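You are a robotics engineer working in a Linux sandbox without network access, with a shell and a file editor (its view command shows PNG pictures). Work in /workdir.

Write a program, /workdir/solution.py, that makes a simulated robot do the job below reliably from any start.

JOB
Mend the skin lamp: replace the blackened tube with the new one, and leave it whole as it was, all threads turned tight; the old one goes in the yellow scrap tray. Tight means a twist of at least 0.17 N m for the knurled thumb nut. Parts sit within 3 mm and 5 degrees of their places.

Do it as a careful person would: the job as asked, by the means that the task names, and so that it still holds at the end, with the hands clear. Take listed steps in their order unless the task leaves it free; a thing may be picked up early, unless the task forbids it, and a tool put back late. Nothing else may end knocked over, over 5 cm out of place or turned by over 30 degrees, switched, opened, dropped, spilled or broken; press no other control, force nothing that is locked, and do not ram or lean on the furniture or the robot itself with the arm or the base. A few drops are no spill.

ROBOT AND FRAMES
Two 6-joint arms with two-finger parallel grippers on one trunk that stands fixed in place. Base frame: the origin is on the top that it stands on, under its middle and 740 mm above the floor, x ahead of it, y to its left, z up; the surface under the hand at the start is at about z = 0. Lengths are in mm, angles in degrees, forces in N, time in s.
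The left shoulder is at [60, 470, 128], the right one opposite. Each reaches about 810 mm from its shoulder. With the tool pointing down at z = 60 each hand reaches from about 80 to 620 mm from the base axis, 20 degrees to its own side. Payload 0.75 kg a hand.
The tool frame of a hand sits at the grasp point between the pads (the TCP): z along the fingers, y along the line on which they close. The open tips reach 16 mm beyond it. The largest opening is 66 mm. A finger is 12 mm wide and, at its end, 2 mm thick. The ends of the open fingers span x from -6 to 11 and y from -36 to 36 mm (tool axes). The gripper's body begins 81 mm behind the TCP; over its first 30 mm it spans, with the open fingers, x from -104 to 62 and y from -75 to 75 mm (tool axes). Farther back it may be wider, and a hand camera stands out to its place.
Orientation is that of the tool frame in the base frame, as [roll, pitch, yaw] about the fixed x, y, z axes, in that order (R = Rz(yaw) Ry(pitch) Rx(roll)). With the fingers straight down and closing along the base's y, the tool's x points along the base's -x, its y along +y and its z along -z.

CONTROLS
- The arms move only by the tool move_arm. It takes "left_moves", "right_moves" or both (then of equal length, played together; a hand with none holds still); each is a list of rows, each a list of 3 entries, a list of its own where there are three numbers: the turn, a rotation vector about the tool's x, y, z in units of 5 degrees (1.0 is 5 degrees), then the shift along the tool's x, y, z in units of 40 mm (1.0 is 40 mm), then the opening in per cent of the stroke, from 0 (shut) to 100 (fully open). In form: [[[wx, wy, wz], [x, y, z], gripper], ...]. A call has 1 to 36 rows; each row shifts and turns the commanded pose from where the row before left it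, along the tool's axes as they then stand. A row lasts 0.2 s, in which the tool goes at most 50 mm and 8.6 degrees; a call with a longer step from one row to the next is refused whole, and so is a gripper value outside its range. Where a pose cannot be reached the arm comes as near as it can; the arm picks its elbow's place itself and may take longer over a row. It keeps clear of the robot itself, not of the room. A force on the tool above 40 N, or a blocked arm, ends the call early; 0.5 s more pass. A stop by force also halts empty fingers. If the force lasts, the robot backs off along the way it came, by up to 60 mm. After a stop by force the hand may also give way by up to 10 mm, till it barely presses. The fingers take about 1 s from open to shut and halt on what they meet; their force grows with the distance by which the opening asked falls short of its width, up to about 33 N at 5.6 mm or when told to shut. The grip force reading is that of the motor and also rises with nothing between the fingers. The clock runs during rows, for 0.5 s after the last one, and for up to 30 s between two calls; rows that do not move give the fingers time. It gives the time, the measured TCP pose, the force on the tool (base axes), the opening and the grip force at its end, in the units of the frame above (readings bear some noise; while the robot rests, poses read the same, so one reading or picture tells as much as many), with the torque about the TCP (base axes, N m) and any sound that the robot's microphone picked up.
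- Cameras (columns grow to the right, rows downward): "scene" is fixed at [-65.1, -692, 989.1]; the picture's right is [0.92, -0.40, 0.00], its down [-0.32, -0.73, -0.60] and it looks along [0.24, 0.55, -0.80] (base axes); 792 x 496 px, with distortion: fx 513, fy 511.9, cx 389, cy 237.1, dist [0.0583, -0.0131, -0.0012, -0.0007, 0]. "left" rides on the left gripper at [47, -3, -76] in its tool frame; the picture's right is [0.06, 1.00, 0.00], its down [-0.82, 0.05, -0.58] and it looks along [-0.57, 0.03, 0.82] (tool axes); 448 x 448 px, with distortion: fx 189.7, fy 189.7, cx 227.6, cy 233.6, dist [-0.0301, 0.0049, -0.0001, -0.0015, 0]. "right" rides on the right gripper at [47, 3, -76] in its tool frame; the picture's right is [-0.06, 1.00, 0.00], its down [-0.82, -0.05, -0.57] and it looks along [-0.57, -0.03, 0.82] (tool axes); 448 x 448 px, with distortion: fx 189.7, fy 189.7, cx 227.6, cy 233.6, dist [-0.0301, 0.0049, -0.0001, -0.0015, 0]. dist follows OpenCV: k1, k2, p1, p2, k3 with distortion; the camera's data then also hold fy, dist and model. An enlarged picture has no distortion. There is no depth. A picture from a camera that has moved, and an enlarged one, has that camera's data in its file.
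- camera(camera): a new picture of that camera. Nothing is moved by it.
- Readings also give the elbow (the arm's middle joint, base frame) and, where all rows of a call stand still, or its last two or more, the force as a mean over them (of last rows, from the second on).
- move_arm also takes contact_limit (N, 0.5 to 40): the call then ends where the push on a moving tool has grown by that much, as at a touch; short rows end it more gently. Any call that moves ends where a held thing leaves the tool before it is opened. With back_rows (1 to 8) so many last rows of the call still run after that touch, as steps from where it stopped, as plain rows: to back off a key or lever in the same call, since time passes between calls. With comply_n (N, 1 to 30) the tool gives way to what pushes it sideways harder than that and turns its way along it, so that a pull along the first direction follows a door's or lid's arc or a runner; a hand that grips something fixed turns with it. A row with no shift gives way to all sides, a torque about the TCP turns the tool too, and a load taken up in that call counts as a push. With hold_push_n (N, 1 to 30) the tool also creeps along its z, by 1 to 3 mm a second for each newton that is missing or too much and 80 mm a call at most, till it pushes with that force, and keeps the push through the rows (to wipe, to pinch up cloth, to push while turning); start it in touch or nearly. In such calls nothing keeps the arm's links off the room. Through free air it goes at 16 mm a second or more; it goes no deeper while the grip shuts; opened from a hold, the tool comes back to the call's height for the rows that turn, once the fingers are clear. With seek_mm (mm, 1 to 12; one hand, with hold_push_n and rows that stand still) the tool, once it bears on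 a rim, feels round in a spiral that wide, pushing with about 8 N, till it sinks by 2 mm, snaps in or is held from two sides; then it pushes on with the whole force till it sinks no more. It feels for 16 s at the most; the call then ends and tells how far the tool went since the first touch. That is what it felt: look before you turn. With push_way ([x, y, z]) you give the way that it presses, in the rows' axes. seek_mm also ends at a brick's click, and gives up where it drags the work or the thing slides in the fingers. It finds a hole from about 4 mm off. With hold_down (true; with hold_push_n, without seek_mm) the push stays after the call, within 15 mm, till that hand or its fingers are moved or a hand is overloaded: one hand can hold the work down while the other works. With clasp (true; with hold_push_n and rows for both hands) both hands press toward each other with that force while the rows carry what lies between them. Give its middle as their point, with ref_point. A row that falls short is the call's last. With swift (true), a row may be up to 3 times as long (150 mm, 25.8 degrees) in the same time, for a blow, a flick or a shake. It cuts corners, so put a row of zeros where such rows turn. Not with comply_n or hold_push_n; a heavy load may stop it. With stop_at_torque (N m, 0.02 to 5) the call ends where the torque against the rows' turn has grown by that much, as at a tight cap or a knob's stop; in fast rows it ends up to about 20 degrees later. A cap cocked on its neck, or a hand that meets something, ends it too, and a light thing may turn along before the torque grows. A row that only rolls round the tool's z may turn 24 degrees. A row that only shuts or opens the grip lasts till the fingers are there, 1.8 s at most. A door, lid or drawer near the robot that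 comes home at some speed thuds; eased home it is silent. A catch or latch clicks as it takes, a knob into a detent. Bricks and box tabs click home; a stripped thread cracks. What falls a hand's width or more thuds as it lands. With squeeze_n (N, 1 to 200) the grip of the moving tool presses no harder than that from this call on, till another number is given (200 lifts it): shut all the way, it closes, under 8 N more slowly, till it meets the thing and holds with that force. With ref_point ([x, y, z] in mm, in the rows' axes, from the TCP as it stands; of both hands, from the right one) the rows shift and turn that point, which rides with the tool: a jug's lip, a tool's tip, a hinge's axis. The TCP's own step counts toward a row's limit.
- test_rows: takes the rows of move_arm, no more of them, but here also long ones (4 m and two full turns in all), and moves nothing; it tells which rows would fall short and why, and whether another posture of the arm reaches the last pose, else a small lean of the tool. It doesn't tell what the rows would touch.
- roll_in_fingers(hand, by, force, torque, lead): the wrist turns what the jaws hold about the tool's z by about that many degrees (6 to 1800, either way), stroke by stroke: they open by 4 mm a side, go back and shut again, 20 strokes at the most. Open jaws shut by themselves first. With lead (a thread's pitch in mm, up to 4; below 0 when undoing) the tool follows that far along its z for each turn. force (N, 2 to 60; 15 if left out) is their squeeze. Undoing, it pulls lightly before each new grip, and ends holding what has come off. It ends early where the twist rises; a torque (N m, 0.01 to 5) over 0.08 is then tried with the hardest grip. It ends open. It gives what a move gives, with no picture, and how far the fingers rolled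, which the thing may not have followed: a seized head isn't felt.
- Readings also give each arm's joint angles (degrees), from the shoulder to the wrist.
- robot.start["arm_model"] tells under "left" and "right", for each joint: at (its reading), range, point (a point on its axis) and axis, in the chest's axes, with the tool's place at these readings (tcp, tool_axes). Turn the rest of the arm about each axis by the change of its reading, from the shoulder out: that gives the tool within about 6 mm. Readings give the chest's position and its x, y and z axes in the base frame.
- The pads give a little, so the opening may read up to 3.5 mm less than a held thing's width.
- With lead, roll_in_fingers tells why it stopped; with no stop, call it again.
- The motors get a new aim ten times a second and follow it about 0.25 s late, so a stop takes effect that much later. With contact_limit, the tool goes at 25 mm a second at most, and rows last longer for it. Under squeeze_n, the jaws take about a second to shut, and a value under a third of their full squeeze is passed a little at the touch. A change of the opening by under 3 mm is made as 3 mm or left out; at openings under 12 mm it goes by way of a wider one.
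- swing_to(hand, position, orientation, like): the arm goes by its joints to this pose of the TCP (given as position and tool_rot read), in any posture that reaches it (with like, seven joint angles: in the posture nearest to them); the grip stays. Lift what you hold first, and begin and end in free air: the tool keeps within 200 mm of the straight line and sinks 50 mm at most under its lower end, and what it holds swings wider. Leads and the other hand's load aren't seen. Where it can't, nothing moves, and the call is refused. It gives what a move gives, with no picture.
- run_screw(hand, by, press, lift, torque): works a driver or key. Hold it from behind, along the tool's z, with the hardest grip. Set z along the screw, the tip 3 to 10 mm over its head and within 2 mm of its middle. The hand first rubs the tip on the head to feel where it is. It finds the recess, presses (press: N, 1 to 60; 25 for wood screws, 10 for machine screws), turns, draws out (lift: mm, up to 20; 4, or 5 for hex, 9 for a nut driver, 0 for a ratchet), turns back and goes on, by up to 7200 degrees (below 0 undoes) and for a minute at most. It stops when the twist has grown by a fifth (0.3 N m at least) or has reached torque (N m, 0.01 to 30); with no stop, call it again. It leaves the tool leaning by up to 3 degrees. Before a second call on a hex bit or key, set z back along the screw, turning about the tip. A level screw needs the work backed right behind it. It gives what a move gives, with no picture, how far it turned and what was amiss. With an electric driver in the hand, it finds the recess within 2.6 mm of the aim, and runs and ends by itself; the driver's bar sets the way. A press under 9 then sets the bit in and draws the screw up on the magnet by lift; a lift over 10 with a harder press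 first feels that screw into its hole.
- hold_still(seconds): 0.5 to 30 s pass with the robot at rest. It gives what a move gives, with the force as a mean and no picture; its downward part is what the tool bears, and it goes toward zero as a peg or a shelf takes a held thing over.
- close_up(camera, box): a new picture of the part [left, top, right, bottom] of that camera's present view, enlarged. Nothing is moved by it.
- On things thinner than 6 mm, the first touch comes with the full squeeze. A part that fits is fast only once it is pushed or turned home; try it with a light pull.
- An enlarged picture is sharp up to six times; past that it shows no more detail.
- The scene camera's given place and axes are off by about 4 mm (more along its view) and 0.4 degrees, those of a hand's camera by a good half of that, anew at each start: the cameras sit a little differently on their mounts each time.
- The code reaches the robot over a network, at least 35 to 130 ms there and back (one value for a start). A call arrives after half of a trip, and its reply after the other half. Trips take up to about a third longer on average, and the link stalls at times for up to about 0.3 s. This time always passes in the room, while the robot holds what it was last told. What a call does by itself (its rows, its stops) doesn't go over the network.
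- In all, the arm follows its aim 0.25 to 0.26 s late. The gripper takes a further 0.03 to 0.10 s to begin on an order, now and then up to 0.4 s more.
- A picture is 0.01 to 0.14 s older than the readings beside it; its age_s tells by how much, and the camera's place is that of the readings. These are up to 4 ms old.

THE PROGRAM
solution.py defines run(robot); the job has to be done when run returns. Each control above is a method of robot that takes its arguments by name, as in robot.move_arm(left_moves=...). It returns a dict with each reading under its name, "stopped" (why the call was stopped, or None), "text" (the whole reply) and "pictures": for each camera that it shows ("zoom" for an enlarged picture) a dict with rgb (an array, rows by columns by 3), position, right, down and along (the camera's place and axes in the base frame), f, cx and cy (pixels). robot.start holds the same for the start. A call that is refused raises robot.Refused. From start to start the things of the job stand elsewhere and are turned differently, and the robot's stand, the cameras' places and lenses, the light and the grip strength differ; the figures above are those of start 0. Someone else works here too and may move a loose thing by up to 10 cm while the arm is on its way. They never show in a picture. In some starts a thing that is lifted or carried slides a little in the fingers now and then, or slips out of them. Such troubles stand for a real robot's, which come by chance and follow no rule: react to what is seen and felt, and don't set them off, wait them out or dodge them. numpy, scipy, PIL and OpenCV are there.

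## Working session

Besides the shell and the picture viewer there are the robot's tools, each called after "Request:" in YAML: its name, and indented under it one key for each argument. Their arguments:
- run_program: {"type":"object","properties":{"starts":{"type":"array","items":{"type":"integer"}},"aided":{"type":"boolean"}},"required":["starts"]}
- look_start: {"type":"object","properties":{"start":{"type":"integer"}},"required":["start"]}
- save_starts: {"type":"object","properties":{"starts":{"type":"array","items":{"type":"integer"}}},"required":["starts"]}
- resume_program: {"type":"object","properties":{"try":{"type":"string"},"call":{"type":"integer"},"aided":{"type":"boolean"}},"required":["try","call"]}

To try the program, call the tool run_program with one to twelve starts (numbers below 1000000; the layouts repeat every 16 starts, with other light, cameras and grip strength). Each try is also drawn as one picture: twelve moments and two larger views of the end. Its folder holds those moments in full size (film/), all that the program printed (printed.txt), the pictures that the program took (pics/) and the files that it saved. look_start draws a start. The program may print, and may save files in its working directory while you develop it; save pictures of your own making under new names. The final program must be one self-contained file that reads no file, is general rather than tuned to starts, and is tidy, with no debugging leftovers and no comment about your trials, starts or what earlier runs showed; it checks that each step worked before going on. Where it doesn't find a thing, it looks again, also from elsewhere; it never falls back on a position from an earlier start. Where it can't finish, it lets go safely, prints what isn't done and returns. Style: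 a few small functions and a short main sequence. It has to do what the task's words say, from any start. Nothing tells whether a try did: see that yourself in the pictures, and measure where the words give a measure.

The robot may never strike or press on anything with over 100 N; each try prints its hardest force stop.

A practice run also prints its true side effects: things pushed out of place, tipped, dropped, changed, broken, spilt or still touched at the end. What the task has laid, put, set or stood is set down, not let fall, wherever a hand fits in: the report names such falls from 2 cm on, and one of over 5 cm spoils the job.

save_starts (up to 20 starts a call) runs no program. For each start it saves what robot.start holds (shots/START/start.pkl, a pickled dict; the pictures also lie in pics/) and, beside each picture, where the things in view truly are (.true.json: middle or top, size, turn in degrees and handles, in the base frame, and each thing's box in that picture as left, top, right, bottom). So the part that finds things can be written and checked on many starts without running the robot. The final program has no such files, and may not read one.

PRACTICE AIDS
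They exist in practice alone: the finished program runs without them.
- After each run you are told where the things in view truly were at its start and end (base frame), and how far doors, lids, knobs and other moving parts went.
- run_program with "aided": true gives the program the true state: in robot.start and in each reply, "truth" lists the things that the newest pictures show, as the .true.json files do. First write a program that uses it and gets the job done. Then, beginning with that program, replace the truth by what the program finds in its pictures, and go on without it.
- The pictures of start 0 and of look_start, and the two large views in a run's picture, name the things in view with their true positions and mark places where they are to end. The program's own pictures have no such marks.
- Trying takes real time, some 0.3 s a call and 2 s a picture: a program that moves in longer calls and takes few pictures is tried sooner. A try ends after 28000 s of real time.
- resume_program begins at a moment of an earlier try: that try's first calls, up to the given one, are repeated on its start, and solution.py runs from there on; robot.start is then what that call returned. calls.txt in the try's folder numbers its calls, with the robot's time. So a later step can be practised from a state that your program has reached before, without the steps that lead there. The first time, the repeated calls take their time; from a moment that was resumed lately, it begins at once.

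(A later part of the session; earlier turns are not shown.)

```bash
cd /workdir && cat src/a_vision.py
```

```text
"""Mend the skin lamp: nuts off, cover off, change the blackened tube, cover on, nuts tight.

Things are found by fitting models of their edges to the pictures. The hands lie some way
off their readings, so each one is lined up by its own camera just above its goal.
Poses are 4 x 4 matrices, in mm and degrees. The lamp's frame lies on the table under the
middle of the cover, with x along the tubes; the cover shares it while it is in place.
"""
from collections import namedtuple
from contextlib import suppress
from functools import lru_cache
from itertools import product

import cv2
import numpy as np
from numpy.linalg import inv, norm
from scipy.ndimage import gaussian_filter as blur
from scipy.spatial.transform import Rotation

X, Y, Z = np.eye(3)


# ---------------------------------------------------------------- geometry

def rot(*vector):
    return Rotation.from_rotvec(vector, degrees=True).as_matrix()


def rotvec(R):
    return Rotation.from_matrix(R[:3, :3]).as_rotvec(degrees=True)


def frame(R, place=(0, 0, 0)):
    T = np.eye(4)
    T[:3, :3], T[:3, 3] = R[:3, :3], place
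    return T


def shift(*way):
    return frame(np.eye(3), way)


def apply(T, points):
    return np.asarray(points, float) @ T[:3, :3].T + T[:3, 3]


def unit(v):
    return v / (norm(v, axis=-1, keepdims=True) + 1e-12)


def wrap(angle, period=360):
    return (angle + period / 2) % period - period / 2


def bearing(v):
    return np.degrees(np.arctan2(v[1], v[0]))


def gap(A, B):
    """The shift and the turn that take pose B to pose A."""
    return np.r_[A[:3, 3] - B[:3, 3], rotvec(A @ inv(B))]


def nudge(T, change):
    return frame(rot(*change[3:]) @ T[:3, :3], T[:3, 3] + change[:3])


def level(T, height):
    return frame(rot(0, 0, bearing(T[:3, 0])), (T[0, 3], T[1, 3], height))


def down(heading, place=(0, 0, 0), lean=0):
    """A tool pose with the fingers down, the camera facing the heading, the wrist leaning back."""
    return frame(rot(0, 0, heading) @ np.diag([-1., 1, -1]) @ rot(0, -lean, 0), place)


def corners(low, high):
    return np.array(list(product(*zip(low, high))), float)


# ---------------------------------------------------------------- edge models
# A model gives the edges that show from an eye. Across an edge the named map of the picture,
# times gain, falls from inside to outside; on mirroring metal it may go either way.

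Edges = namedtuple('Edges', 'points along outward map gain either', defaults=[False])


def outline(boxes, step=3):
    """Points and normals on the straight sides of boxes (x, y, half x, half y, corner)."""
    rows = []
    for (x, y, hx, hy, corner), side in product(boxes, (1, -1)):
        xs, ys = (np.linspace(corner - h, h - corner, int(2 * (h - corner) / step) + 2) for h in (hx, hy))
        rows += [(x + t, y + side * hy, 0, side) for t in xs] + [(x + side * hx, y + t, side, 0) for t in ys]
    return np.array(rows, float)


def silhouette(shape, bottom, top, eye, behind=()):
    """The edges of an upright prism, but for those hidden behind the given blocks."""
    outward = np.c_[shape[:, 2:], np.zeros(len(shape))]
    facing = ((eye[:2] - shape[:, :2]) * shape[:, 2:]).sum(1) > 0
    points = np.c_[shape[:, :2], np.where(facing, bottom, top)]
    for block in behind:
        cuts = (np.array(block)[:, None] - points) / (eye - points + 1e-9)
        free = np.maximum(cuts.min(0).max(1), 0) >= cuts.max(0).min(1)
        points, outward = points[free], outward[free]
    return points, np.cross(outward, Z), outward


def ring(radius, height, count):
    outward = np.array([rot(0, 0, 360 * i / count) @ X for i in range(count)])
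    return radius * outward + height * Z, np.cross(outward, Z), outward


RIM, INNER_RIM = outline([(0, 0, 100, 76, 10)]), outline([(0, 0, 97, 73, 10)])
HOOD, LENS, TRAY = outline([(0, 0, 50, 24, 7)]), outline([(0, 0, 47, 21, 2)], 2), outline([(0, 0, 95, 45, 10)])
WINDOWS = outline([(x, y, 19.5, 12.75, 2) for x in (-43, 0, 43) for y in (-50, 50)]) * [1, 1, -1, -1]
CRADLES = outline([(x, y, 10.6, 12, 1.5) for x in (-69, 69) for y in (-50, 50)], 1.5)


def cover_edges(eye):
    hood = [((-51, -25, 45.1), (51, 25, 66))]
    return [Edges(*silhouette(RIM, 22, 45, eye, hood), 'purple', 1),
            Edges(*silhouette(WINDOWS, 42, 45, eye, hood), 'vivid', .8),
            Edges(*silhouette(HOOD, 45, 65, eye), 'vivid', -.8)]


def lens_edges(eye):
    return [Edges(*silhouette(LENS, 14, 14, eye), 'light', -2.5)]


def body_edges(eye):
    tubes = [((-74, y - 8, 22), (74, y + 8, 35.9)) for y in (-50, 50)]
    closed_sides = CRADLES[CRADLES[:, 0] * CRADLES[:, 2] >= 0]
    return lens_edges(eye) + [Edges(*silhouette(closed_sides, 14, 36.5, eye, tubes), 'light', -1),
                              Edges(*silhouette(RIM, 22, 22, eye), 'light', 3),
                              Edges(*silhouette(INNER_RIM, 22, 22, eye), 'light', -3)]


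def tray_edges(eye):
    return [Edges(*silhouette(TRAY, 2, 28, eye), 'warm', 3)]


def nut_edges(eye):
    return [Edges(*ring(radius, 16, 40), 'light', 4, True) for radius in (3.35, 11.95)]


def tube_edges(eye, stretch=np.linspace(-57, 57, 40), gain=4):
    """A stretch of the glass's sides, and its borders with the caps; the tube lies along x."""
    toward, rim = unit(eye * [0, 1, 1]), np.arccos(8 / max(norm(eye[1:]), 9))
    sides, ends = (np.outer(np.cos(rim * part), toward) + np.outer(np.sin(rim * part), np.cross(X, toward))
                   for part in (np.repeat([1, -1], len(stretch)), np.tile(np.linspace(-.7, .7, 12), 2)))
    axial = np.outer(np.repeat([1, -1], 12), X)
    return [Edges(np.outer(np.tile(stretch, 2), X) + 8 * sides, np.tile(X, (len(sides), 1)), sides, 'light', gain),
            Edges(59 * axial + 8 * ends, np.cross(X, ends), axial, 'light', gain)]


def old_tube_edges(eye):
    blackened = np.linspace(36, 57, 14)
    return tube_edges(eye, np.r_[blackened, -blackened], -4) + tube_edges(eye, np.linspace(-20, 20, 12))[:1]


def finger_edges(opening):
    heel, toe, outer = np.array([(-2.1, 0, 16), (7.9, 0, 16), (7.9, 1.43, 16)])
    lines = ((heel, (-14.28, 4, -40), 20, (-1, -1, 0)), (toe, heel - toe, 10, (0, -1, 1)),
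             (outer, (6.06, 12.6, -30), 20, (1, 0, 0)))
    rows = [np.array([start + np.array(run) * (i + 1) / (count + 1) + opening / 2 * Y, run, out]) * [1, side, 1]
            for side in (1, -1) for start, run, count, out in lines for i in range(count)]
    points, along, outward = np.array(rows).transpose(1, 0, 2)
    return [Edges(points, unit(along), outward, 'light', -1.5)]


# ---------------------------------------------------------------- vision

class View:
    """A picture, its maps less the camera's colour cast, the camera's pose and the pixels that aren't to be used."""

    def __init__(self, picture, cast=0):
        self.rgb = cv2.GaussianBlur(picture['rgb'].astype(np.float32), (0, 0), .7)
        axes = np.array([picture['right'], picture['down'], picture['along']]).T
        self.pose = frame(Rotation.from_matrix(axes).as_matrix(), picture['position'])
        self.focus = np.array([picture['f'], picture.get('fy', picture['f'])])
        self.centre = np.array([picture['cx'], picture['cy']]) - .5
        self.distortion = picture.get('dist', [0] * 5)
        r, g, b = cv2.split(self.rgb)
        warm = (g - b) / (g + b + 12) - cast
        self.maps = dict(light=np.log((r + g + b) / 3 + 15), warm=warm, purple=np.clip(-15 * warm - .45, 0, 1),
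                         vivid=np.log(np.maximum(-warm * (g + b + 12), 5)))
        self.blind = np.ones(r.shape, np.uint8)
        self.blind[4:-4, 4:-4] = 0

    def pixels(self, points):
        x, y, z = np.moveaxis(apply(inv(self.pose), points), -1, 0)
        x, y = x / np.maximum(z, 1), y / np.maximum(z, 1)
        k1, k2, p1, p2, _ = self.distortion
        r = np.minimum(x * x + y * y, 4)
        bend = 1 + k1 * r + k2 * r * r + 2 * np.clip(p1 * y + p2 * x, -.01, .01)
        return np.stack([x * bend + p2 * r, y * bend + p1 * r], -1) * self.focus + self.centre

    def hide(self, points):
        cv2.fillConvexPoly(self.blind, cv2.convexHull(np.clip(self.pixels(points), -9999, 9999).astype(np.int32)), 1)


def sample(image, pixels):
    grid = np.clip(pixels, -9999, 9999).astype(np.float32).reshape(len(pixels), -1, 2)
    values = cv2.remap(image, grid[..., 0], grid[..., 1], cv2.INTER_LINEAR, borderMode=cv2.BORDER_REPLICATE)
    return values.reshape(pixels.shape[:-1] + image.shape[2:])


def plane(middle, cells, cell, height):
    x, y = np.mgrid[-cells:cells + 1, -cells:cells + 1] * cell
    return np.dstack([middle[0] + x, middle[1] + y, np.full(x.shape, height)])


def match_edges(view, pose, edges, reach):
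    """For each model point: the nearby edge's pixel and normal, if it is found, if it is in view."""
    at, ahead, out = (view.pixels(apply(pose, edges.points + .1 * d)) for d in (0, edges.along, edges.outward))
    normal = unit((ahead - at)[:, ::-1] * [1, -1])
    normal *= np.sign(((out - at) * normal).sum(1))[:, None]
    shown = sample(view.blind, at) == 0
    offsets = np.arange(-reach - 2, reach + 2.1, .5)
    line = edges.gain * sample(view.maps[edges.map], at[:, None] + normal[:, None] * offsets[:, None])
    fall, offsets = (line[:, :-8] + line[:, 2:-6] - line[:, 6:-2] - line[:, 8:]) / 2, offsets[4:-4]
    fall, each = abs(fall) if edges.either else fall, np.arange(len(at))
    best = (fall * (1 - .5 * (offsets / reach) ** 2)).argmax(1)
    at, found = at + normal * offsets[best, None], shown & (fall[each, best] > .4)
    # The steepest change of colour gives the edge to a fraction of a pixel.
    offsets = np.arange(-3.5, 3.6, .5)
    colour = sample(view.rgb, at[:, None] + normal[:, None] * offsets[:, None])
    slope = ((colour[:, 3:] - colour[:, :-3]) * unit(colour[:, -3] - colour[:, 2])[:, None]).sum(2)
    peak = slope[:, 1:-1].argmax(1) + 1
    a, b, c = (slope[each, peak + i] for i in (-1, 0, 1))
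    at = at + normal * (offsets[peak] + .75 + .5 * np.clip((a - c) / (2 * (a - 2 * b + c) - 1e-6), -1, 1))[:, None]
    return at, normal, found & (b >= a) & (b >= c) & (sample(view.blind, at) == 0), shown


Fit = namedtuple('Fit', 'pose count share')


def fit(view, model, guess, slack):
    """Pull a model onto the picture; slack tells how far off each of the guess's six values may be."""
    pose, stiffness = guess, 1 / np.square(slack, dtype=float)
    for reach in (12, 6, 3, 2, 2):
        groups = [edges for edges in model(apply(inv(pose), view.pose[:3, 3])) if len(edges.points)]
        at, normal, found, shown = map(np.concatenate, zip(*[match_edges(view, pose, e, reach) for e in groups]))
        points, at, normal = np.concatenate([e.points for e in groups])[found], at[found], normal[found]
        for scale in np.maximum(reach / np.arange(1, 6), .5):
            placed = apply(pose, points)
            pixels = view.pixels(placed)
            miss = ((at - pixels) * normal).sum(1)
            slope = np.stack([((view.pixels(placed + .01 * d) - pixels) * normal).sum(1) / .01 for d in (X, Y, Z)], 1)
            slope = np.c_[slope, np.radians(np.cross(placed - pose[:3, 3], slope))]
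            weighted = slope.T * .5 / (scale + miss ** 2 / scale) ** 2
            pose = nudge(pose, np.linalg.solve(weighted @ slope + np.diag(stiffness),
                                               weighted @ miss - stiffness * gap(pose, guess)))
    count = (abs(miss) < .8).sum()
    return Fit(pose, count, count / max(shown.sum(), 1))


def search(view, model, guess, radius, turns, cell, count=4):
    """The poses, shifted and turned on the table from the guess, that lie best on edges."""
    cell = max(cell, .7 * norm(guess[:3, 3] - view.pose[:3, 3]) / view.focus[0])
    size = max(norm(edges.points, axis=1).max() for edges in model(1000 * Z))
    span, margin = int(radius / cell), int(size / cell) + 2

    @lru_cache(None)
    def field(name, gain, either, height):
        pixels = view.pixels(plane(guess[:3, 3], span + margin, cell, height))
        flat = cv2.GaussianBlur(-3 * gain * sample(view.maps[name], pixels), (0, 0), .6)
        fall = np.gradient(flat, axis=0) + 1j * np.gradient(flat, axis=1)
        usable = cv2.dilate(sample(view.blind, pixels), None) == 0
        return ((usable * fall / np.hypot(abs(fall), .6)) ** (1 + either)).astype(np.complex64)

    poses, scores = [nudge(guess, np.r_[0, 0, 0, 0, 0, turn]) for turn in turns], []
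    for pose in poses:
        groups, score = model(apply(inv(pose), view.pose[:3, 3])), 0
        skip = 1 + sum(len(edges.points) for edges in groups) // 200 * 2
        for edges in groups:
            for point, out in zip(edges.points[::skip] @ pose[:3, :3].T, edges.outward[::skip] @ pose[:3, :3].T):
                i, j = margin + np.round(point[:2] / cell).astype(int)
                near = field(*edges[3:], pose[2, 3] + 4 * round(point[2] / 4))[i:i + 2 * span + 1, j:j + 2 * span + 1]
                score = score + (near * complex(out[0], -out[1]) ** (1 + edges.either)).real
        scores.append(score)
    scores, found, apart = np.array(scores), [], 1 + margin // 6
    for _ in range(count):
        turn, i, j = np.unravel_index(scores.argmax(), scores.shape)
        found.append(shift((i - span) * cell, (j - span) * cell, 0) @ poses[turn])
        scores[:, max(i - apart, 0):i + apart + 1, max(j - apart, 0):j + apart + 1] = -np.inf
    return found


def knurl_score(view, points):
    """How much each point of a half-millimetre grid looks like a lone grey patch of stripes, and their bearing."""
    pixels = view.pixels(points)
    light, warm, blind = (sample(image, pixels) for image in (view.maps['light'], view.maps['warm'], view.blind))
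    fine = blur(light, 1.2) - blur(light, 3)
    detail, fall = blur(fine ** 2, 3) ** 2, np.gradient(fine, axis=0) + 1j * np.gradient(fine, axis=1)
    busy = np.where(cv2.dilate(blind, np.ones((9, 9))), .2, detail / (detail + 60 * np.percentile(detail, 30) + 1e-9))
    grain = blur((fall / np.hypot(abs(fall), .01)) ** 2, 9)
    return blur(busy - abs(warm), 18) - 1.2 * blur(busy, 34), np.degrees(np.angle(-grain)) / 2
```

```bash
cd /workdir && cat dev/tail.py; cat dev/tv.sh dev/tr.sh; ls runs | tail -20; ls runs/035_34* ; cat runs/035_34*/printed.txt | head -30
```

```text
# ================= development wrapper =================
import re, time, pickle, traceback, sys
np.set_printoptions(precision=2, suppress=True, linewidth=220)
LOG, OUT, VIEWS = [], [], []
def say(*a): OUT.append(' '.join(str(x) for x in a))
class Logged:
    def __init__(s, r): s.r = r; s.start = r.start; s.Refused = r.Refused; LOG.append(('start', {}, r.start))
    def __getattr__(s, n):
        f = getattr(s.r, n)
        def g(**k):
            o = f(**k); LOG.append((n, k, o))
            if n == 'move_arm':
                sd = 'left' if 'left_moves' in k else 'right'; fr = sys._getframe(2); names = []
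                while fr and len(names) < 3:
                    if fr.f_code.co_name != 'wrapped': names.append(fr.f_code.co_name)
                    fr = fr.f_back
                extra = [l for l in o['text'].split('\n') if not l.startswith(('left_', 'right_', 'chest', 'clock', 'stop')) and 'allow a turn' not in l]
                say(f'  #{len(LOG)-1}', o['clock'], sd[0], '<'.join(names), o[sd + '_position'], 'J', o[sd + '_joint angles'][6], 'F', o[sd + '_contact_force'], 'Mz', o[sd + '_moment'][2], 'w', o[sd + '_width'], {a: b for a, b in k.items() if 'moves' not in a} or '', re.sub(r'stopped in (row \d+) .*?: (.{30}).*', r'\1 \2', o['stopped'] or ''), extra or '')
            return o
        return g
KEY = {'lamp': 'body', 'lens': 'body', 'old tube': 'blackened', 'lying nut': 'nut'}
def truths(name):
    t = LOG[-1][2].get('truth') or []
    return [(o['centre'], o['yaw'], o.get('tilt')) for o in t if KEY.get(name, name) in o['name'] and 'centre' in o]
def trace(owner, name, after=None):
    f = getattr(owner, name)
    def wrapped(*a, **k):
        if not after: say(f'== {name}', [x for x in a[1:] if isinstance(x, (int, float))], f'#{len(LOG)-1}')
        r = f(*a, **k)
        if after: after(r, *a, **k)
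        return r
    wrapped.__name__, wrapped.__doc__ = f.__name__, f.__doc__
    setattr(owner, name, wrapped)
FITS = []
def _keep(f):
    def fits(*a): FITS[:] = f(*a); return list(FITS)
    return fits
for _c in (Thing, Tube, Nut, LyingNut): _c.fits = _keep(_c.fits)
def p6(T): return np.r_[T[:3, 3], np.degrees(T[2, :2]), bearing(T[:3, 0])].round(1).tolist()
def located(r, thing, view, guess, radius, *a):
    F = sorted(FITS, key=lambda f: -f.count); VIEWS.append((len(LOG) - 1, thing.name, getattr(thing.model, '__name__', ''), view.pose, guess, r, np.packbits(view.blind)))
    say(f'  @{len(LOG)-1}', thing.name, radius, None if r is None else p6(r), [(int(f.count), round(float(f.share), 2)) for f in F if f is F[0] or norm(gap(f.pose, F[0].pose)) > 3][:2], truths(thing.name))
trace(Thing, 'locate', located)
trace(Hand, 'lower', lambda r, h, *a, **k: say('  short', round(r, 1), gap(h.pose, a[0])))
trace(Hand, 'line_up', lambda r, h, t, o, hover, *a, **k: say('  lined', t.name, gap(h.pose, shift(0, 0, hover) @ r), 'tilt', h.tilt, 'sag', round(h.sag, 1), 'held', p6(h.held)))
for _n, _f in list(vars(Job).items()):
    if callable(_f) and not _n.startswith('_') and _n not in ('facing', 'stroke', 'attempt'): trace(Job, _n)
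_init = Trouble.__init__
def _trouble(s, *a): _init(s, *a); say('!! TROUBLE', a, f'#{len(LOG)-1}')
Trouble.__init__ = _trouble
STATES = []
_attempt = Job.attempt
def _snap(job):
    def th(t): return {k: (v.__name__ if k == 'model' else v) for k, v in vars(t).items()}
    things = dict(lamp=job.lamp, cover=job.cover, tray=job.tray, new_tube=job.new_tube, old_tube=job.old_tube, a=job.nuts[87], b=job.nuts[-87])
    return things, dict(things={k: th(t) for k, t in things.items()}, job={k: getattr(job, k) for k in ('on_stud', 'seat', 'spot', 'clearing')},
        hands=[{k: ([n for n, t in things.items() if t is h.load] if k == 'load' else getattr(h, k)) for k in ('tilt', 'sag', 'cast', 'opening', 'eye', 'load', 'held', 'heard')} for h in job.hands])
def attempt(job, step, *a):
    STATES.append((len(LOG) - 1, step.__name__, a, pickle.dumps(_snap(job)[1]))); return _attempt(job, step, *a)
Job.attempt = attempt
def restore(robot, folder, call):
    now = robot.start; robot.start = dict(pickle.load(open(f'/workdir/runs/{folder}/log.pkl', 'rb'))[0][2])
    job = Job(robot); job.left.readings.update([r for n, k, r in pickle.load(open(f'/workdir/runs/{folder}/log.pkl', 'rb'))[:call + 1] if 'right_position' in r][-1])
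    c, name, a, st = [s for s in pickle.load(open(f'/workdir/runs/{folder}/states.pkl', 'rb')) if s[0] <= call][-1]; st = pickle.loads(st); things = _snap(job)[0]
    for k, t in things.items(): t.pose, t.is_lost = st['things'][k]['pose'], st['things'][k]['is_lost']
    job.lamp.model = globals()[st['things']['lamp']['model']]; vars(job).update(st['job'])
    for h, d in zip(job.hands, st['hands']): vars(h).update(d); h.load = things[d['load'][0]] if d['load'] else None
    steps = plan(job); i = [(s[0].__name__, s[1:]) for s in steps].index((name, a))
    return job, steps[i:]
_run = run
def run(robot):
    t = time.time()
    try: _run(Logged(robot))
    except Exception as e: say(traceback.format_exc()); print('EXC', repr(e)[:150], [f.name for f in traceback.extract_tb(e.__traceback__) if f.name not in ('wrapped', 'run')])
    finally:
        print('calls', len(LOG) - 1, 'real', round(time.time() - t))
        pickle.dump(STATES, open('states.pkl', 'wb')); pickle.dump(LOG, open('log.pkl', 'wb')); pickle.dump(VIEWS, open('views.pkl', 'wb')); open('trace.txt', 'w').write('\n'.join(OUT) + '\n')
#!/bin/bash
# tv.sh run from to [width]
awk -v a=$2 -v b=$3 '{ if (match($0,/[#@][0-9]+/)) n=substr($0,RSTART+1,RLENGTH-1)+0; if (n>=a && n<=b) print }' /workdir/runs/$1/trace.txt | grep -vE "go<settle|roll<jaws<(line_up|stroke|reach|release)|roll<stroke|rise<ease|nut_heading" | sed -E "s/\.0([],)])/\1/g; s/\{'contact_limit': ([0-9]+)\}/L\1/; s/the force on the tool changed/T/; s/ Mz [-0-9.]+//; s/^  (#[0-9]+) [0-9.]+/\1/; s/held \[0, 0, 0, 0, 0, 0\]//; s/tilt \[[^]]*\]//; s/, /,/g; s/  +/ /g; /travel|rise/s/ J .* w / w /" | cut -c1-${4:-150}
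#!/bin/bash
# context before each trouble: tr.sh run pattern lines width
grep -vE "go<settle|roll<jaws<(line_up|stroke|reach)|rise<ease|nut_heading" /workdir/runs/$1/trace.txt | grep -B${3:-3} -E "^!! .*$2" | sed -E "s/\.0([],)])/\1/g; s/\{'contact_limit': ([0-9]+)\}/L\1/; s/the force on the tool changed/T/; s/ Mz [-0-9.]+//; s/, /,/g; s/  +/ /g; s/tilt.*held/held/" | cut -c1-${4:-150}
032_start102
033_start100
033_start33
033_start41
033_start52
033_start53
033_start55
034_start33
034_start41
034_start52
034_start53
034_start55
035_start34
035_start35
035_start36
035_start38
035_start39
035_start40
035_start42
035_start44ls: cannot access 'runs/035_34*': No such file or directory
cat: 'runs/035_34*/printed.txt': No such file or directory
```

```bash
cd /workdir && ls runs/035_start34; cat runs/035_start34/printed.txt | head -30; grep -n "TROUBLE\|^== " runs/035_start34/trace.txt | head -80
```

```text
calls.txt
film.png
printed.txt
solution.py
states.pkl
trace.txt
views.pkl
drops [('take_off_cover', ()), ('scrap_tube', ()), ('put_in_tube', ())]
take_off_cover: the cover slipped out of the fingers
scrap_tube: the old tube slipped out of the fingers
put_in_tube: the new tube slipped out of the fingers
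run_down_nut: the nut isn't on its stud
run_down_nut: the right arm can't get there
run_down_nut: the right arm can't get there
run_down_nut: the nut isn't where it was
run_down_nut: the nut isn't where it was
run_down_nut: the nut isn't where it was
run_down_nut: the nut isn't where it was
run_down_nut: the nut isn't where it was
run_down_nut: the nut isn't where it was
run_down_nut: the nut isn't where it was
Not done: run_down_nut, tighten_nut, run_down_nut, tighten_nut
calls 618 real 950
1:== survey [] #0
16:== find_tube [] #20
22:== take_off_nut [87] #24
23:== nut_spot [87] #24
25:== undo_nut [87] #26
26:== straddle_nut [87] #26
94:== take_off_nut [-87] #89
95:== nut_spot [-87] #89
97:== undo_nut [-87] #91
98:== straddle_nut [-87] #91
172:== take_off_cover [] #160
174:== pick_cover [] #162
194:!! TROUBLE ('the cover slipped out of the fingers',) #178
196:== take_off_cover [] #179
198:== pick_cover [] #181
220:== pull_out_tube [] #199
264:== scrap_tube [] #237
275:!! TROUBLE ('the old tube slipped out of the fingers',) #246
281:== scrap_tube [] #251
282:== clear_hands [] #251
285:== hand_over_tube [] #253
287:== find_tube [] #255
290:== pick_tube [] #257
318:== find_tube [] #280
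321:== is_scrapped [] #282
322:== pick_tube [] #282
378:== is_scrapped [] #325
379:== clear_hands [] #325
382:== put_in_tube [] #327
383:== find_tube [] #327
386:== pick_tube [] #329
411:!! TROUBLE ('the new tube slipped out of the fingers',) #349
415:== put_in_tube [] #352
416:== find_tube [] #352
419:== pick_tube [] #354
456:== sight_lamp [] #382
464:== put_on_cover [] #388
465:== pick_cover [] #388
494:== run_down_nut [87] #410
495:== put_on_nut [87] #410
496:== pick_nut [87] #410
563:== straddle_nut [87] #462
574:!! TROUBLE ("the nut isn't on its stud",) #471
578:== run_down_nut [87] #474
579:== put_on_nut [87] #474
580:== pick_nut [87] #474
581:== stand_up_nut [87] #474
582:== find_nut [87] #474
583:== clear_hands [] #474
586:== spot_nut [87, 1.4] #476
592:== spot_nut [87, 1.4] #479
599:!! TROUBLE ("the right arm can't get there",) #486
601:== run_down_nut [87] #487
602:== put_on_nut [87] #487
603:== pick_nut [87] #487
604:== stand_up_nut [87] #487
605:== find_nut [87] #487
606:== clear_hands [] #487
609:== spot_nut [87, 1.4] #489
615:== spot_nut [87, 1.4] #492
622:!! TROUBLE ("the right arm can't get there",) #499
624:== run_down_nut [87] #500
625:== put_on_nut [87] #500
626:== pick_nut [87] #500
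627:== stand_up_nut [87] #500
628:== find_nut [87] #500
629:== clear_hands [] #500
632:== spot_nut [87, 1.4] #502
638:== spot_nut [87, 1.4] #505
648:!! TROUBLE ("the nut isn't where it was",) #513
652:== run_down_nut [87] #516
653:== put_on_nut [87] #516
654:== pick_nut [87] #516
655:== stand_up_nut [87] #516
656:== find_nut [87] #516
657:== clear_hands [] #516
660:== spot_nut [87, 1.4] #518
666:== spot_nut [87, 1.4] #521
677:!! TROUBLE ("the nut isn't where it was",) #530
681:== run_down_nut [87] #533
```

```bash
cd /workdir && sed -n 494,650p runs/035_start34/trace.txt | grep -vE "roll<jaws<(line_up|stroke|reach|release)|rise<ease" | sed -E "s/\.0([],)])/\1/g; s/\{'contact_limit': ([0-9]+)\}/L\1/; s/the force on the tool changed/T/; s/ Mz [-0-9.]+//; s/, /,/g; s/  +/ /g" | cut -c1-210
```

```text
== run_down_nut [87] #410
== put_on_nut [87] #410
== pick_nut [87] #410
 #412 825.0 r go<travel<slipping [197,19.4,110.3] J -16.1 F [-3.4,-14.3,-2.7] w 66.0 
 @413 nut 20 [198.1,14.9,-0.1,-0,0,90.1] [(66,0.82)] [([199,15,8],-158,0),([217,-287,8],-161,0)]
 #414 827.9 r go<settle<line_up [200.4,18.6,48.2] J -17.0 F [-0.7,-2.5,3.6] w 66.0 
 #415 829.9 r go<settle<line_up [198.9,18.3,46.3] J -16.9 F [1.2,2.1,4.1] w 66.0 
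 #416 831.9 r go<settle<line_up [197.7,19,45.2] J -16.6 F [0.3,2,4] w 66.0 
 #417 833.9 r go<settle<line_up [198.4,17,43.9] J -17.1 F [0.2,-0.4,3.3] w 66.0 
 @418 nut 20 [198.5,15.4,1,-0.1,0,90.1] [(63,0.79)] [([199,15,8],-158,0),([217,-287,8],-161,0)]
 #419 836.2 r go<settle<line_up [198.4,18.6,46.6] J -16.5 F [0.2,-0.4,3.2] w 66.0 
 @420 nut 20 [198.3,15.5,1.3,-0.2,0,90.1] [(62,0.78)] [([199,15,8],-158,0),([217,-287,8],-161,0)]
 lined nut [ 0.11 0.08 -0.03 -0.25 -0.31 0.12] tilt [-1.13 0.3 0. ] sag 1.4 held [0,0,0,0,0,0]
 #422 841.1 r go<lower<reach [197.9,18.7,18.2] J -16.9 F [-0.5,1.8,1.6] w 33.8 L6 row 14 T 
 short -1.4 [-0.39 0.18 -1.43 0.05 0.18 0.03]
 #423 842.1 r roll<jaws<grip [198.1,18.6,18.2] J -16.9 F [-0.2,0.9,-1] w 22.9 
 #424 849.2 r go<travel<slipping [137.3,-48.6,92.3] J 153.9 F [3.4,11.9,-1.8] w 22.9 
 @425 nut 10 [136.5,-46,75.4,1,-0.4,-75] [(61,0.98)] [([137,-45,82],37,1),([217,-287,8],-161,0)]
 @425 lamp 20 [126.5,-132.8,1.4,-0.1,-0.2,87.2] [(204,0.79),(74,0.36)] [([133,-201,28],-89,0)]
 #426 851.7 r go<settle<line_up [130.6,-49.9,88.1] J 155.0 F [-0.5,1.6,3.9] w 22.9 
 #427 853.8 r go<settle<line_up [130.9,-48.8,77.5] J 154.6 F [0.9,1,3.3] w 22.9 
 @428 nut 10 [130.1,-45.8,56.4,-0.2,0.1,-75] [(61,0.98)] [([130,-45,64],37,0),([217,-287,8],-161,0)]
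 @428 lamp 20 [126,-133,0.1,-0,0,87.1] [(186,0.78),(28,0.11)] [([133,-201,28],-89,0)]
 #429 856.3 r go<settle<line_up [131.7,-49.9,77.2] J 154.7 F [-0.1,-0.5,3.2] w 22.9 
 #430 858.3 r go<settle<line_up [130.9,-50.8,77.1] J 154.8 F [-0.8,-1.2,1.5] w 22.9 
 #431 860.3 r go<settle<line_up [132.5,-51,79.5] J 154.1 F [0.1,0.9,3.5] w 22.9 
 #432 862.3 r go<settle<line_up [131.3,-50.3,77.9] J 155.1 F [-0.4,1.9,4] w 22.9 
 @433 nut 10 [130.7,-47.4,56.6,0.2,0.6,-75.2] [(61,0.98)] [([131,-46,65],37,1),([217,-287,8],-161,0)]
 @433 lamp 20 [126.2,-133.2,0.1,-0.1,-0.1,87.1] [(188,0.77),(20,0.08)] [([133,-201,28],-89,0)]
 #434 864.9 r go<settle<line_up [132.1,-51.1,77.2] J 154.3 F [0.8,3.2,6.7] w 22.9 
 #435 866.9 r go<settle<line_up [131,-50.8,77.8] J 154.5 F [0.6,1.3,4.2] w 22.9 
 #436 868.9 r go<settle<line_up [131.2,-51.5,77.2] J 154.1 F [-0.1,2,6] w 22.9 
 #437 870.9 r go<settle<line_up [132.4,-51,77.5] J 154.1 F [0.1,2,3.2] w 22.9 
 @438 nut 10 [131.6,-48.1,56.2,-0.1,-0.1,-75.1] [(61,0.98)] [([132,-47,64],37,0),([217,-287,8],-161,0)]
 @438 lamp 20 [126.1,-132.9,0.1,-0.1,0.1,87.2] [(187,0.77),(27,0.11)] [([133,-201,28],-89,0)]
 #439 873.4 r go<settle<line_up [132,-50.7,77.2] J 154.5 F [-1.5,-4.3,3.8] w 22.9 
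 @440 nut 10 [131.3,-47.9,55.8,0.1,0.4,-75.2] [(61,0.98)] [([132,-47,64],37,0),([217,-287,8],-161,0)]
 @440 lamp 20 [126.3,-132.8,-0.2,0,-0.1,87.1] [(187,0.77),(22,0.09)] [([133,-201,28],-89,0)]
 lined lamp [ 0.28 -0.08 -0.42 0.01 -0.33 -0.1 ] tilt [-0.92 0.16 0. ] sag 2.6 held [4.3,0.1,16,-0.2,-0.2,-180]
 #441 875.4 r go<lower<put_on_nut [131,-50.5,72.4] J 154.5 F [-0.9,-3.8,-1.7] w 22.9 L6 row 5 T 
 #442 876.9 r go<lower<put_on_nut [131,-50.5,72.4] J 154.4 F [-1.4,-4.2,-3.1] w 22.9 L8 row 4 T 
 #443 878.5 r go<lower<put_on_nut [131.1,-50.5,72.4] J 154.3 F [-0.6,-2.1,-2] w 22.9 L11 row 5 T 
 short 2.8 [-0.62 0.12 2.78 0.22 0.04 0.01]
 #444 879.8 r go<rise<put_on_nut [130.8,-54.7,79.1] J 153.8 F [-0.2,-0.3,-5.8] w 22.9 
 #445 881.9 r go<settle<line_up [132.6,-47.2,86.9] J 153.7 F [-0.1,3.3,1.3] w 22.9 
 #446 883.9 r go<settle<line_up [131,-49.5,81.1] J 153.9 F [-0.2,0.3,2.9] w 22.9 
 #447 885.9 r go<settle<line_up [131.9,-50.8,80.8] J 153.1 F [-0.4,1.2,12.5] w 22.9 
 #448 887.9 r go<settle<line_up [129.5,-48.6,80.3] J 153.5 F [-1.1,0.7,14.5] w 22.9 
 @449 nut 10 [128.5,-44.9,57,-0.3,0.2,-74.1] [(58,0.94)] [([129,-45,64],37,2),([217,-287,8],-161,0)]
 @449 lamp 20 [124.9,-137.6,0.1,0.1,-0,87.6] [(190,0.78),(20,0.08)] [([132,-205,28],-89,0)]
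 #450 890.4 r go<settle<line_up [128.8,-57.2,75.3] J 153.2 F [-2.2,2.4,5.4] w 22.9 
 #451 892.4 r go<settle<line_up [131.5,-58.9,75.5] J 153.3 F [-2,-0.9,7.2] w 22.9 
 #452 894.4 r go<settle<line_up [131.1,-57.7,75.8] J 152.9 F [-0.8,0.4,4.5] w 22.9 
 #453 896.4 r go<settle<line_up [129.3,-55.3,80.4] J 153.2 F [-0.4,4.8,11.5] w 22.9 
 @454 nut 10 [128.4,-52.1,56.2,-0.5,0,-74.1] [(61,0.98)] [([129,-52,64],38,0),([217,-287,8],-161,0)]
 @454 lamp 20 [125.5,-142.3,-0.1,-0.1,0.1,87.1] [(192,0.79),(24,0.1)] [([132,-209,28],-89,0)]
 #455 899.2 r go<settle<line_up [130.2,-61.2,80.5] J 153.1 F [-0.6,0.2,14] w 22.9 
 #456 901.2 r go<settle<line_up [132.3,-60.7,80.5] J 153.1 F [-1,-0.4,17.3] w 22.9 
 #457 903.2 r go<settle<line_up [132,-61.2,80.4] J 153.2 F [-1.1,-1.7,19.8] w 22.9 
 #458 905.3 r go<settle<line_up [132.1,-60.6,80.4] J 152.9 F [-0.8,-2.8,24.3] w 22.9 
 @459 nut 10 [131.2,-57.7,56.4,-0.3,-0,-74.4] [(60,0.97)] [([132,-57,64],37,1),([217,-287,8],-161,0)]
 @459 lamp 20 [126,-141.6,-0.1,0.1,-0.1,87.1] [(198,0.81),(21,0.08)] [([132,-209,28],-89,0)]
 lined lamp [0.26 0.21 2.79 0.18 0.13 0.11] tilt [-0.97 0.21 0. ] sag 2.6 held [5.7,0.2,16,-0.4,-0.2,-180]
 #460 908.1 r go<lower<put_on_nut [133.3,-61,63] J 152.8 F [0.1,2.6,0.8] w 22.9 L6 row 8 T 
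 short -6.6 [ 1.46 -0.19 -6.61 0.27 0.16 -0.08]
 #462 911.5 r go<rise<release [131.8,-61.9,95.6] J 153.0 F [-0.1,1.8,-5.8] w 34.8 
== straddle_nut [87] #462
 #464 914.7 r go<settle<line_up [129.9,-52.9,104.5] J 154.6 F [0.5,1.9,4.7] w 65.8 
 #465 916.7 r go<settle<line_up [131.2,-54.1,91.2] J 153.6 F [-0.7,-2.5,1] w 65.8 
 #466 918.7 r go<settle<line_up [130.8,-55.9,93.7] J 154.1 F [0.7,1.5,4.9] w 65.8 
 #467 920.7 r go<settle<line_up [129.6,-53.5,92.3] J 154.6 F [-0.2,1.5,4.6] w 65.8 
 @468 lamp 20 [126.2,-141.8,0.1,0,0.1,86.8] [(319,0.77),(24,0.07)] [([132,-209,28],-89,0)]
 #469 923.1 r go<settle<line_up [131.4,-55.3,91.2] J 154.0 F [-0.8,-1,1.7] w 65.8 
 @470 lamp 20 [126.6,-141.8,-0.1,-0.1,-0.1,86.8] [(313,0.76),(30,0.09)] [([132,-209,28],-89,0)]
 lined lamp [ 0.13 -0.48 -1.44 -0.21 0.12 0.2 ] tilt [-0.9 0.21 0. ] sag 2.6 held [0,0,0,0,0,0]
 @471 nut 3 None [] [([132,-63,57],30,61),([217,-287,8],-161,0)]
!! TROUBLE ("the nut isn't on its stud",) #471
 #472 925.8 l go<travel<slipping [299.8,470.1,319.6] J 0.5 F [1.9,0.6,2.7] w 24.2 
 #474 929.0 r go<rise<release [131,-58.3,118.9] J 154.3 F [0.7,1.1,-7.2] w 65.8 
== run_down_nut [87] #474
== put_on_nut [87] #474
== pick_nut [87] #474
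== stand_up_nut [87] #474
== find_nut [87] #474
== clear_hands [] #474
 #475 931.1 l go<travel<slipping [299.8,470.1,319.6] J 0.5 F [1.8,-0.4,3.6] w 24.2 
 #476 937.1 r go<travel<slipping [299.3,-475.7,318] J -3.1 F [-4.9,1.1,-6.1] w 65.8 
== spot_nut [87,1.4] #476
 #477 942.7 r go<travel<slipping [133.2,-54.2,318.2] J 79.9 F [-2.5,-13.5,-11.1] w 65.8 
 @478 lamp 110 [127.8,-141.9,0.1,0.2,0,87.4] [(441,0.78),(244,0.43)] [([132,-209,28],-89,0)]
 @479 nut 170 None [] [([132,-63,57],30,61),([217,-287,8],-161,0)]
 @479 nut 170 None [] [([132,-63,57],30,61),([217,-287,8],-161,0)]
 @479 lying nut 170 None [(0,0.03),(0,0.02)] [([132,-63,57],30,61),([217,-287,8],-161,0)]
== spot_nut [87,1.4] #479
 #480 948.0 r go<travel<slipping [170.5,-158.7,319.6] J 70.1 F [3.4,10.8,7.1] w 65.8 
 @481 lamp 110 [132.5,-140,-0.1,0.1,0.1,87.3] [(507,0.9),(275,0.49)] [([132,-209,28],-89,0)]
 @482 nut 170 [137.8,-68.2,43.7,-0.1,0,90] [(33,0.41),(21,0.26)] [([132,-63,57],30,61),([217,-287,8],-161,0)]
 #484 951.2 l go<travel<slipping [300.3,470.1,318.9] J 0.9 F [-0.6,-0.7,0.9] w 24.2 
 #486 955.6 r go<travel<slipping [146,-92.4,322.3] J 132.9 F [-3,-13.3,-10] w 65.8 ['right hand out of reach,approached as far as the arm can: row 15 (row 15: joint 5 at its end (1 is at the shoulder); short by
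!! TROUBLE ("the right arm can't get there",) #486
 #487 957.7 l go<travel<slipping [300.3,470.1,318.9] J 0.6 F [2.4,-0.1,3.4] w 24.2 
== run_down_nut [87] #487
== put_on_nut [87] #487
== pick_nut [87] #487
== stand_up_nut [87] #487
== find_nut [87] #487
== clear_hands [] #487
 #488 959.7 l go<travel<slipping [299.6,470,317.8] J 0.6 F [2.6,0.1,3.7] w 24.2 
 #489 964.9 r go<travel<slipping [296.7,-471.1,317.6] J -1.1 F [-4.7,0.7,-5.3] w 65.8 
== spot_nut [87,1.4] #489
 #490 970.5 r go<travel<slipping [139.5,-69.3,319.7] J 78.7 F [-2.5,-12.7,-10] w 65.8 
 @491 lamp 110 [128.6,-141.2,-0.2,0.2,0.1,87.4] [(480,0.85),(266,0.47)] [([132,-209,28],-89,0)]
 @492 nut 170 None [] [([132,-63,57],30,61),([217,-287,8],-161,0)]
 @492 nut 170 None [] [([132,-63,57],30,61),([217,-287,8],-161,0)]
 @492 lying nut 170 None [(0,0.02),(0,0.01)] [([132,-63,57],30,61),([217,-287,8],-161,0)]
== spot_nut [87,1.4] #492
 #493 975.5 r go<travel<slipping [168.6,-156.8,319.6] J 70.7 F [2.7,10.1,7.2] w 65.8 
 @494 lamp 110 [132.4,-140.2,-0.2,0,0.3,87.3] [(498,0.88),(268,0.47)] [([132,-209,28],-89,0)]
 @495 nut 170 [137.6,-68.4,44.1,-0,0.1,90] [(36,0.45),(29,0.36)] [([132,-63,57],30,61),([217,-287,8],-161,0)]
 #497 978.7 l go<travel<slipping [299.6,470,317.7] J 0.6 F [0.4,0,0.3] w 24.2 
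 #499 983.1 r go<travel<slipping [145.8,-92.4,321.8] J 133.4 F [-1.6,-12.6,-9.5] w 65.8 ['right hand out of reach,approached as far as the arm can: row 15 (row 15: joint 5 at its end (1 is at the shoulder); sho
!! TROUBLE ("the right arm can't get there",) #499
 #500 985.1 l go<travel<slipping [299.6,469.5,317.7] J 0.6 F [-3,-0.5,-2.7] w 24.2 
== run_down_nut [87] #500
== put_on_nut [87] #500
== pick_nut [87] #500
== stand_up_nut [87] #500
== find_nut [87] #500
== clear_hands [] #500
 #501 987.1 l go<travel<slipping [298.9,469.5,317.8] J 0.6 F [-5.7,-0.4,-6.6] w 24.2 
 #502 992.4 r go<travel<slipping [295.3,-471.3,320] J -0.6 F [-6.3,0.3,-5.3] w 65.8 
== spot_nut [87,1.4] #502
 #503 998.0 r go<travel<slipping [139.4,-67.2,320.7] J 78.8 F [-1.9,-11.4,-9.4] w 65.8 
 @504 lamp 110 [128.4,-141.4,0.1,0.3,0.3,87.4] [(486,0.86),(275,0.49)] [([132,-209,28],-89,0)]
 @505 nut 170 None [] [([132,-63,57],30,61),([217,-287,8],-161,0)]
 @505 nut 170 None [] [([132,-63,57],30,61),([217,-287,8],-161,0)]
 @505 lying nut 170 None [(0,0.02),(0,0.02)] [([132,-63,57],30,61),([217,-287,8],-161,0)]
== spot_nut [87,1.4] #505
 #506 1003.2 r go<travel<slipping [171,-158.2,320.3] J 70.1 F [2.9,10.9,8.4] w 65.8 
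 @507 lamp 110 [132.7,-139.4,-0.1,0,0.1,87.3] [(504,0.89),(272,0.48)] [([132,-209,28],-89,0)]
 @508 nut 170 [138.2,-69.4,43.7,-0,0,90] [(31,0.41),(23,0.29)] [([132,-63,57],30,61),([217,-287,8],-161,0)]
 #510 1006.4 l go<travel<slipping [300.3,469.6,317.9] J 0.6 F [-6.5,-1,-7.7] w 24.2 
 #512 1014.6 r go<travel<slipping [137.3,-69.6,122.8] J 156.0 F [-0.1,1,3.3] w 65.8 
 @513 nut 20 None [] [([132,-63,57],30,61),([217,-287,8],-161,0)]
 @513 nut 30 None [] [([132,-63,57],30,61),([217,-287,8],-161,0)]
 @513 nut 20 None [] [([132,-63,57],30,61),([217,-287,8],-161,0)]
!! TROUBLE ("the nut isn't where it was",) #513
 #514 1017.2 l go<travel<slipping [300.4,470.4,318.1] J 0.6 F [0.7,0.5,-0.1] w 24.2 
```

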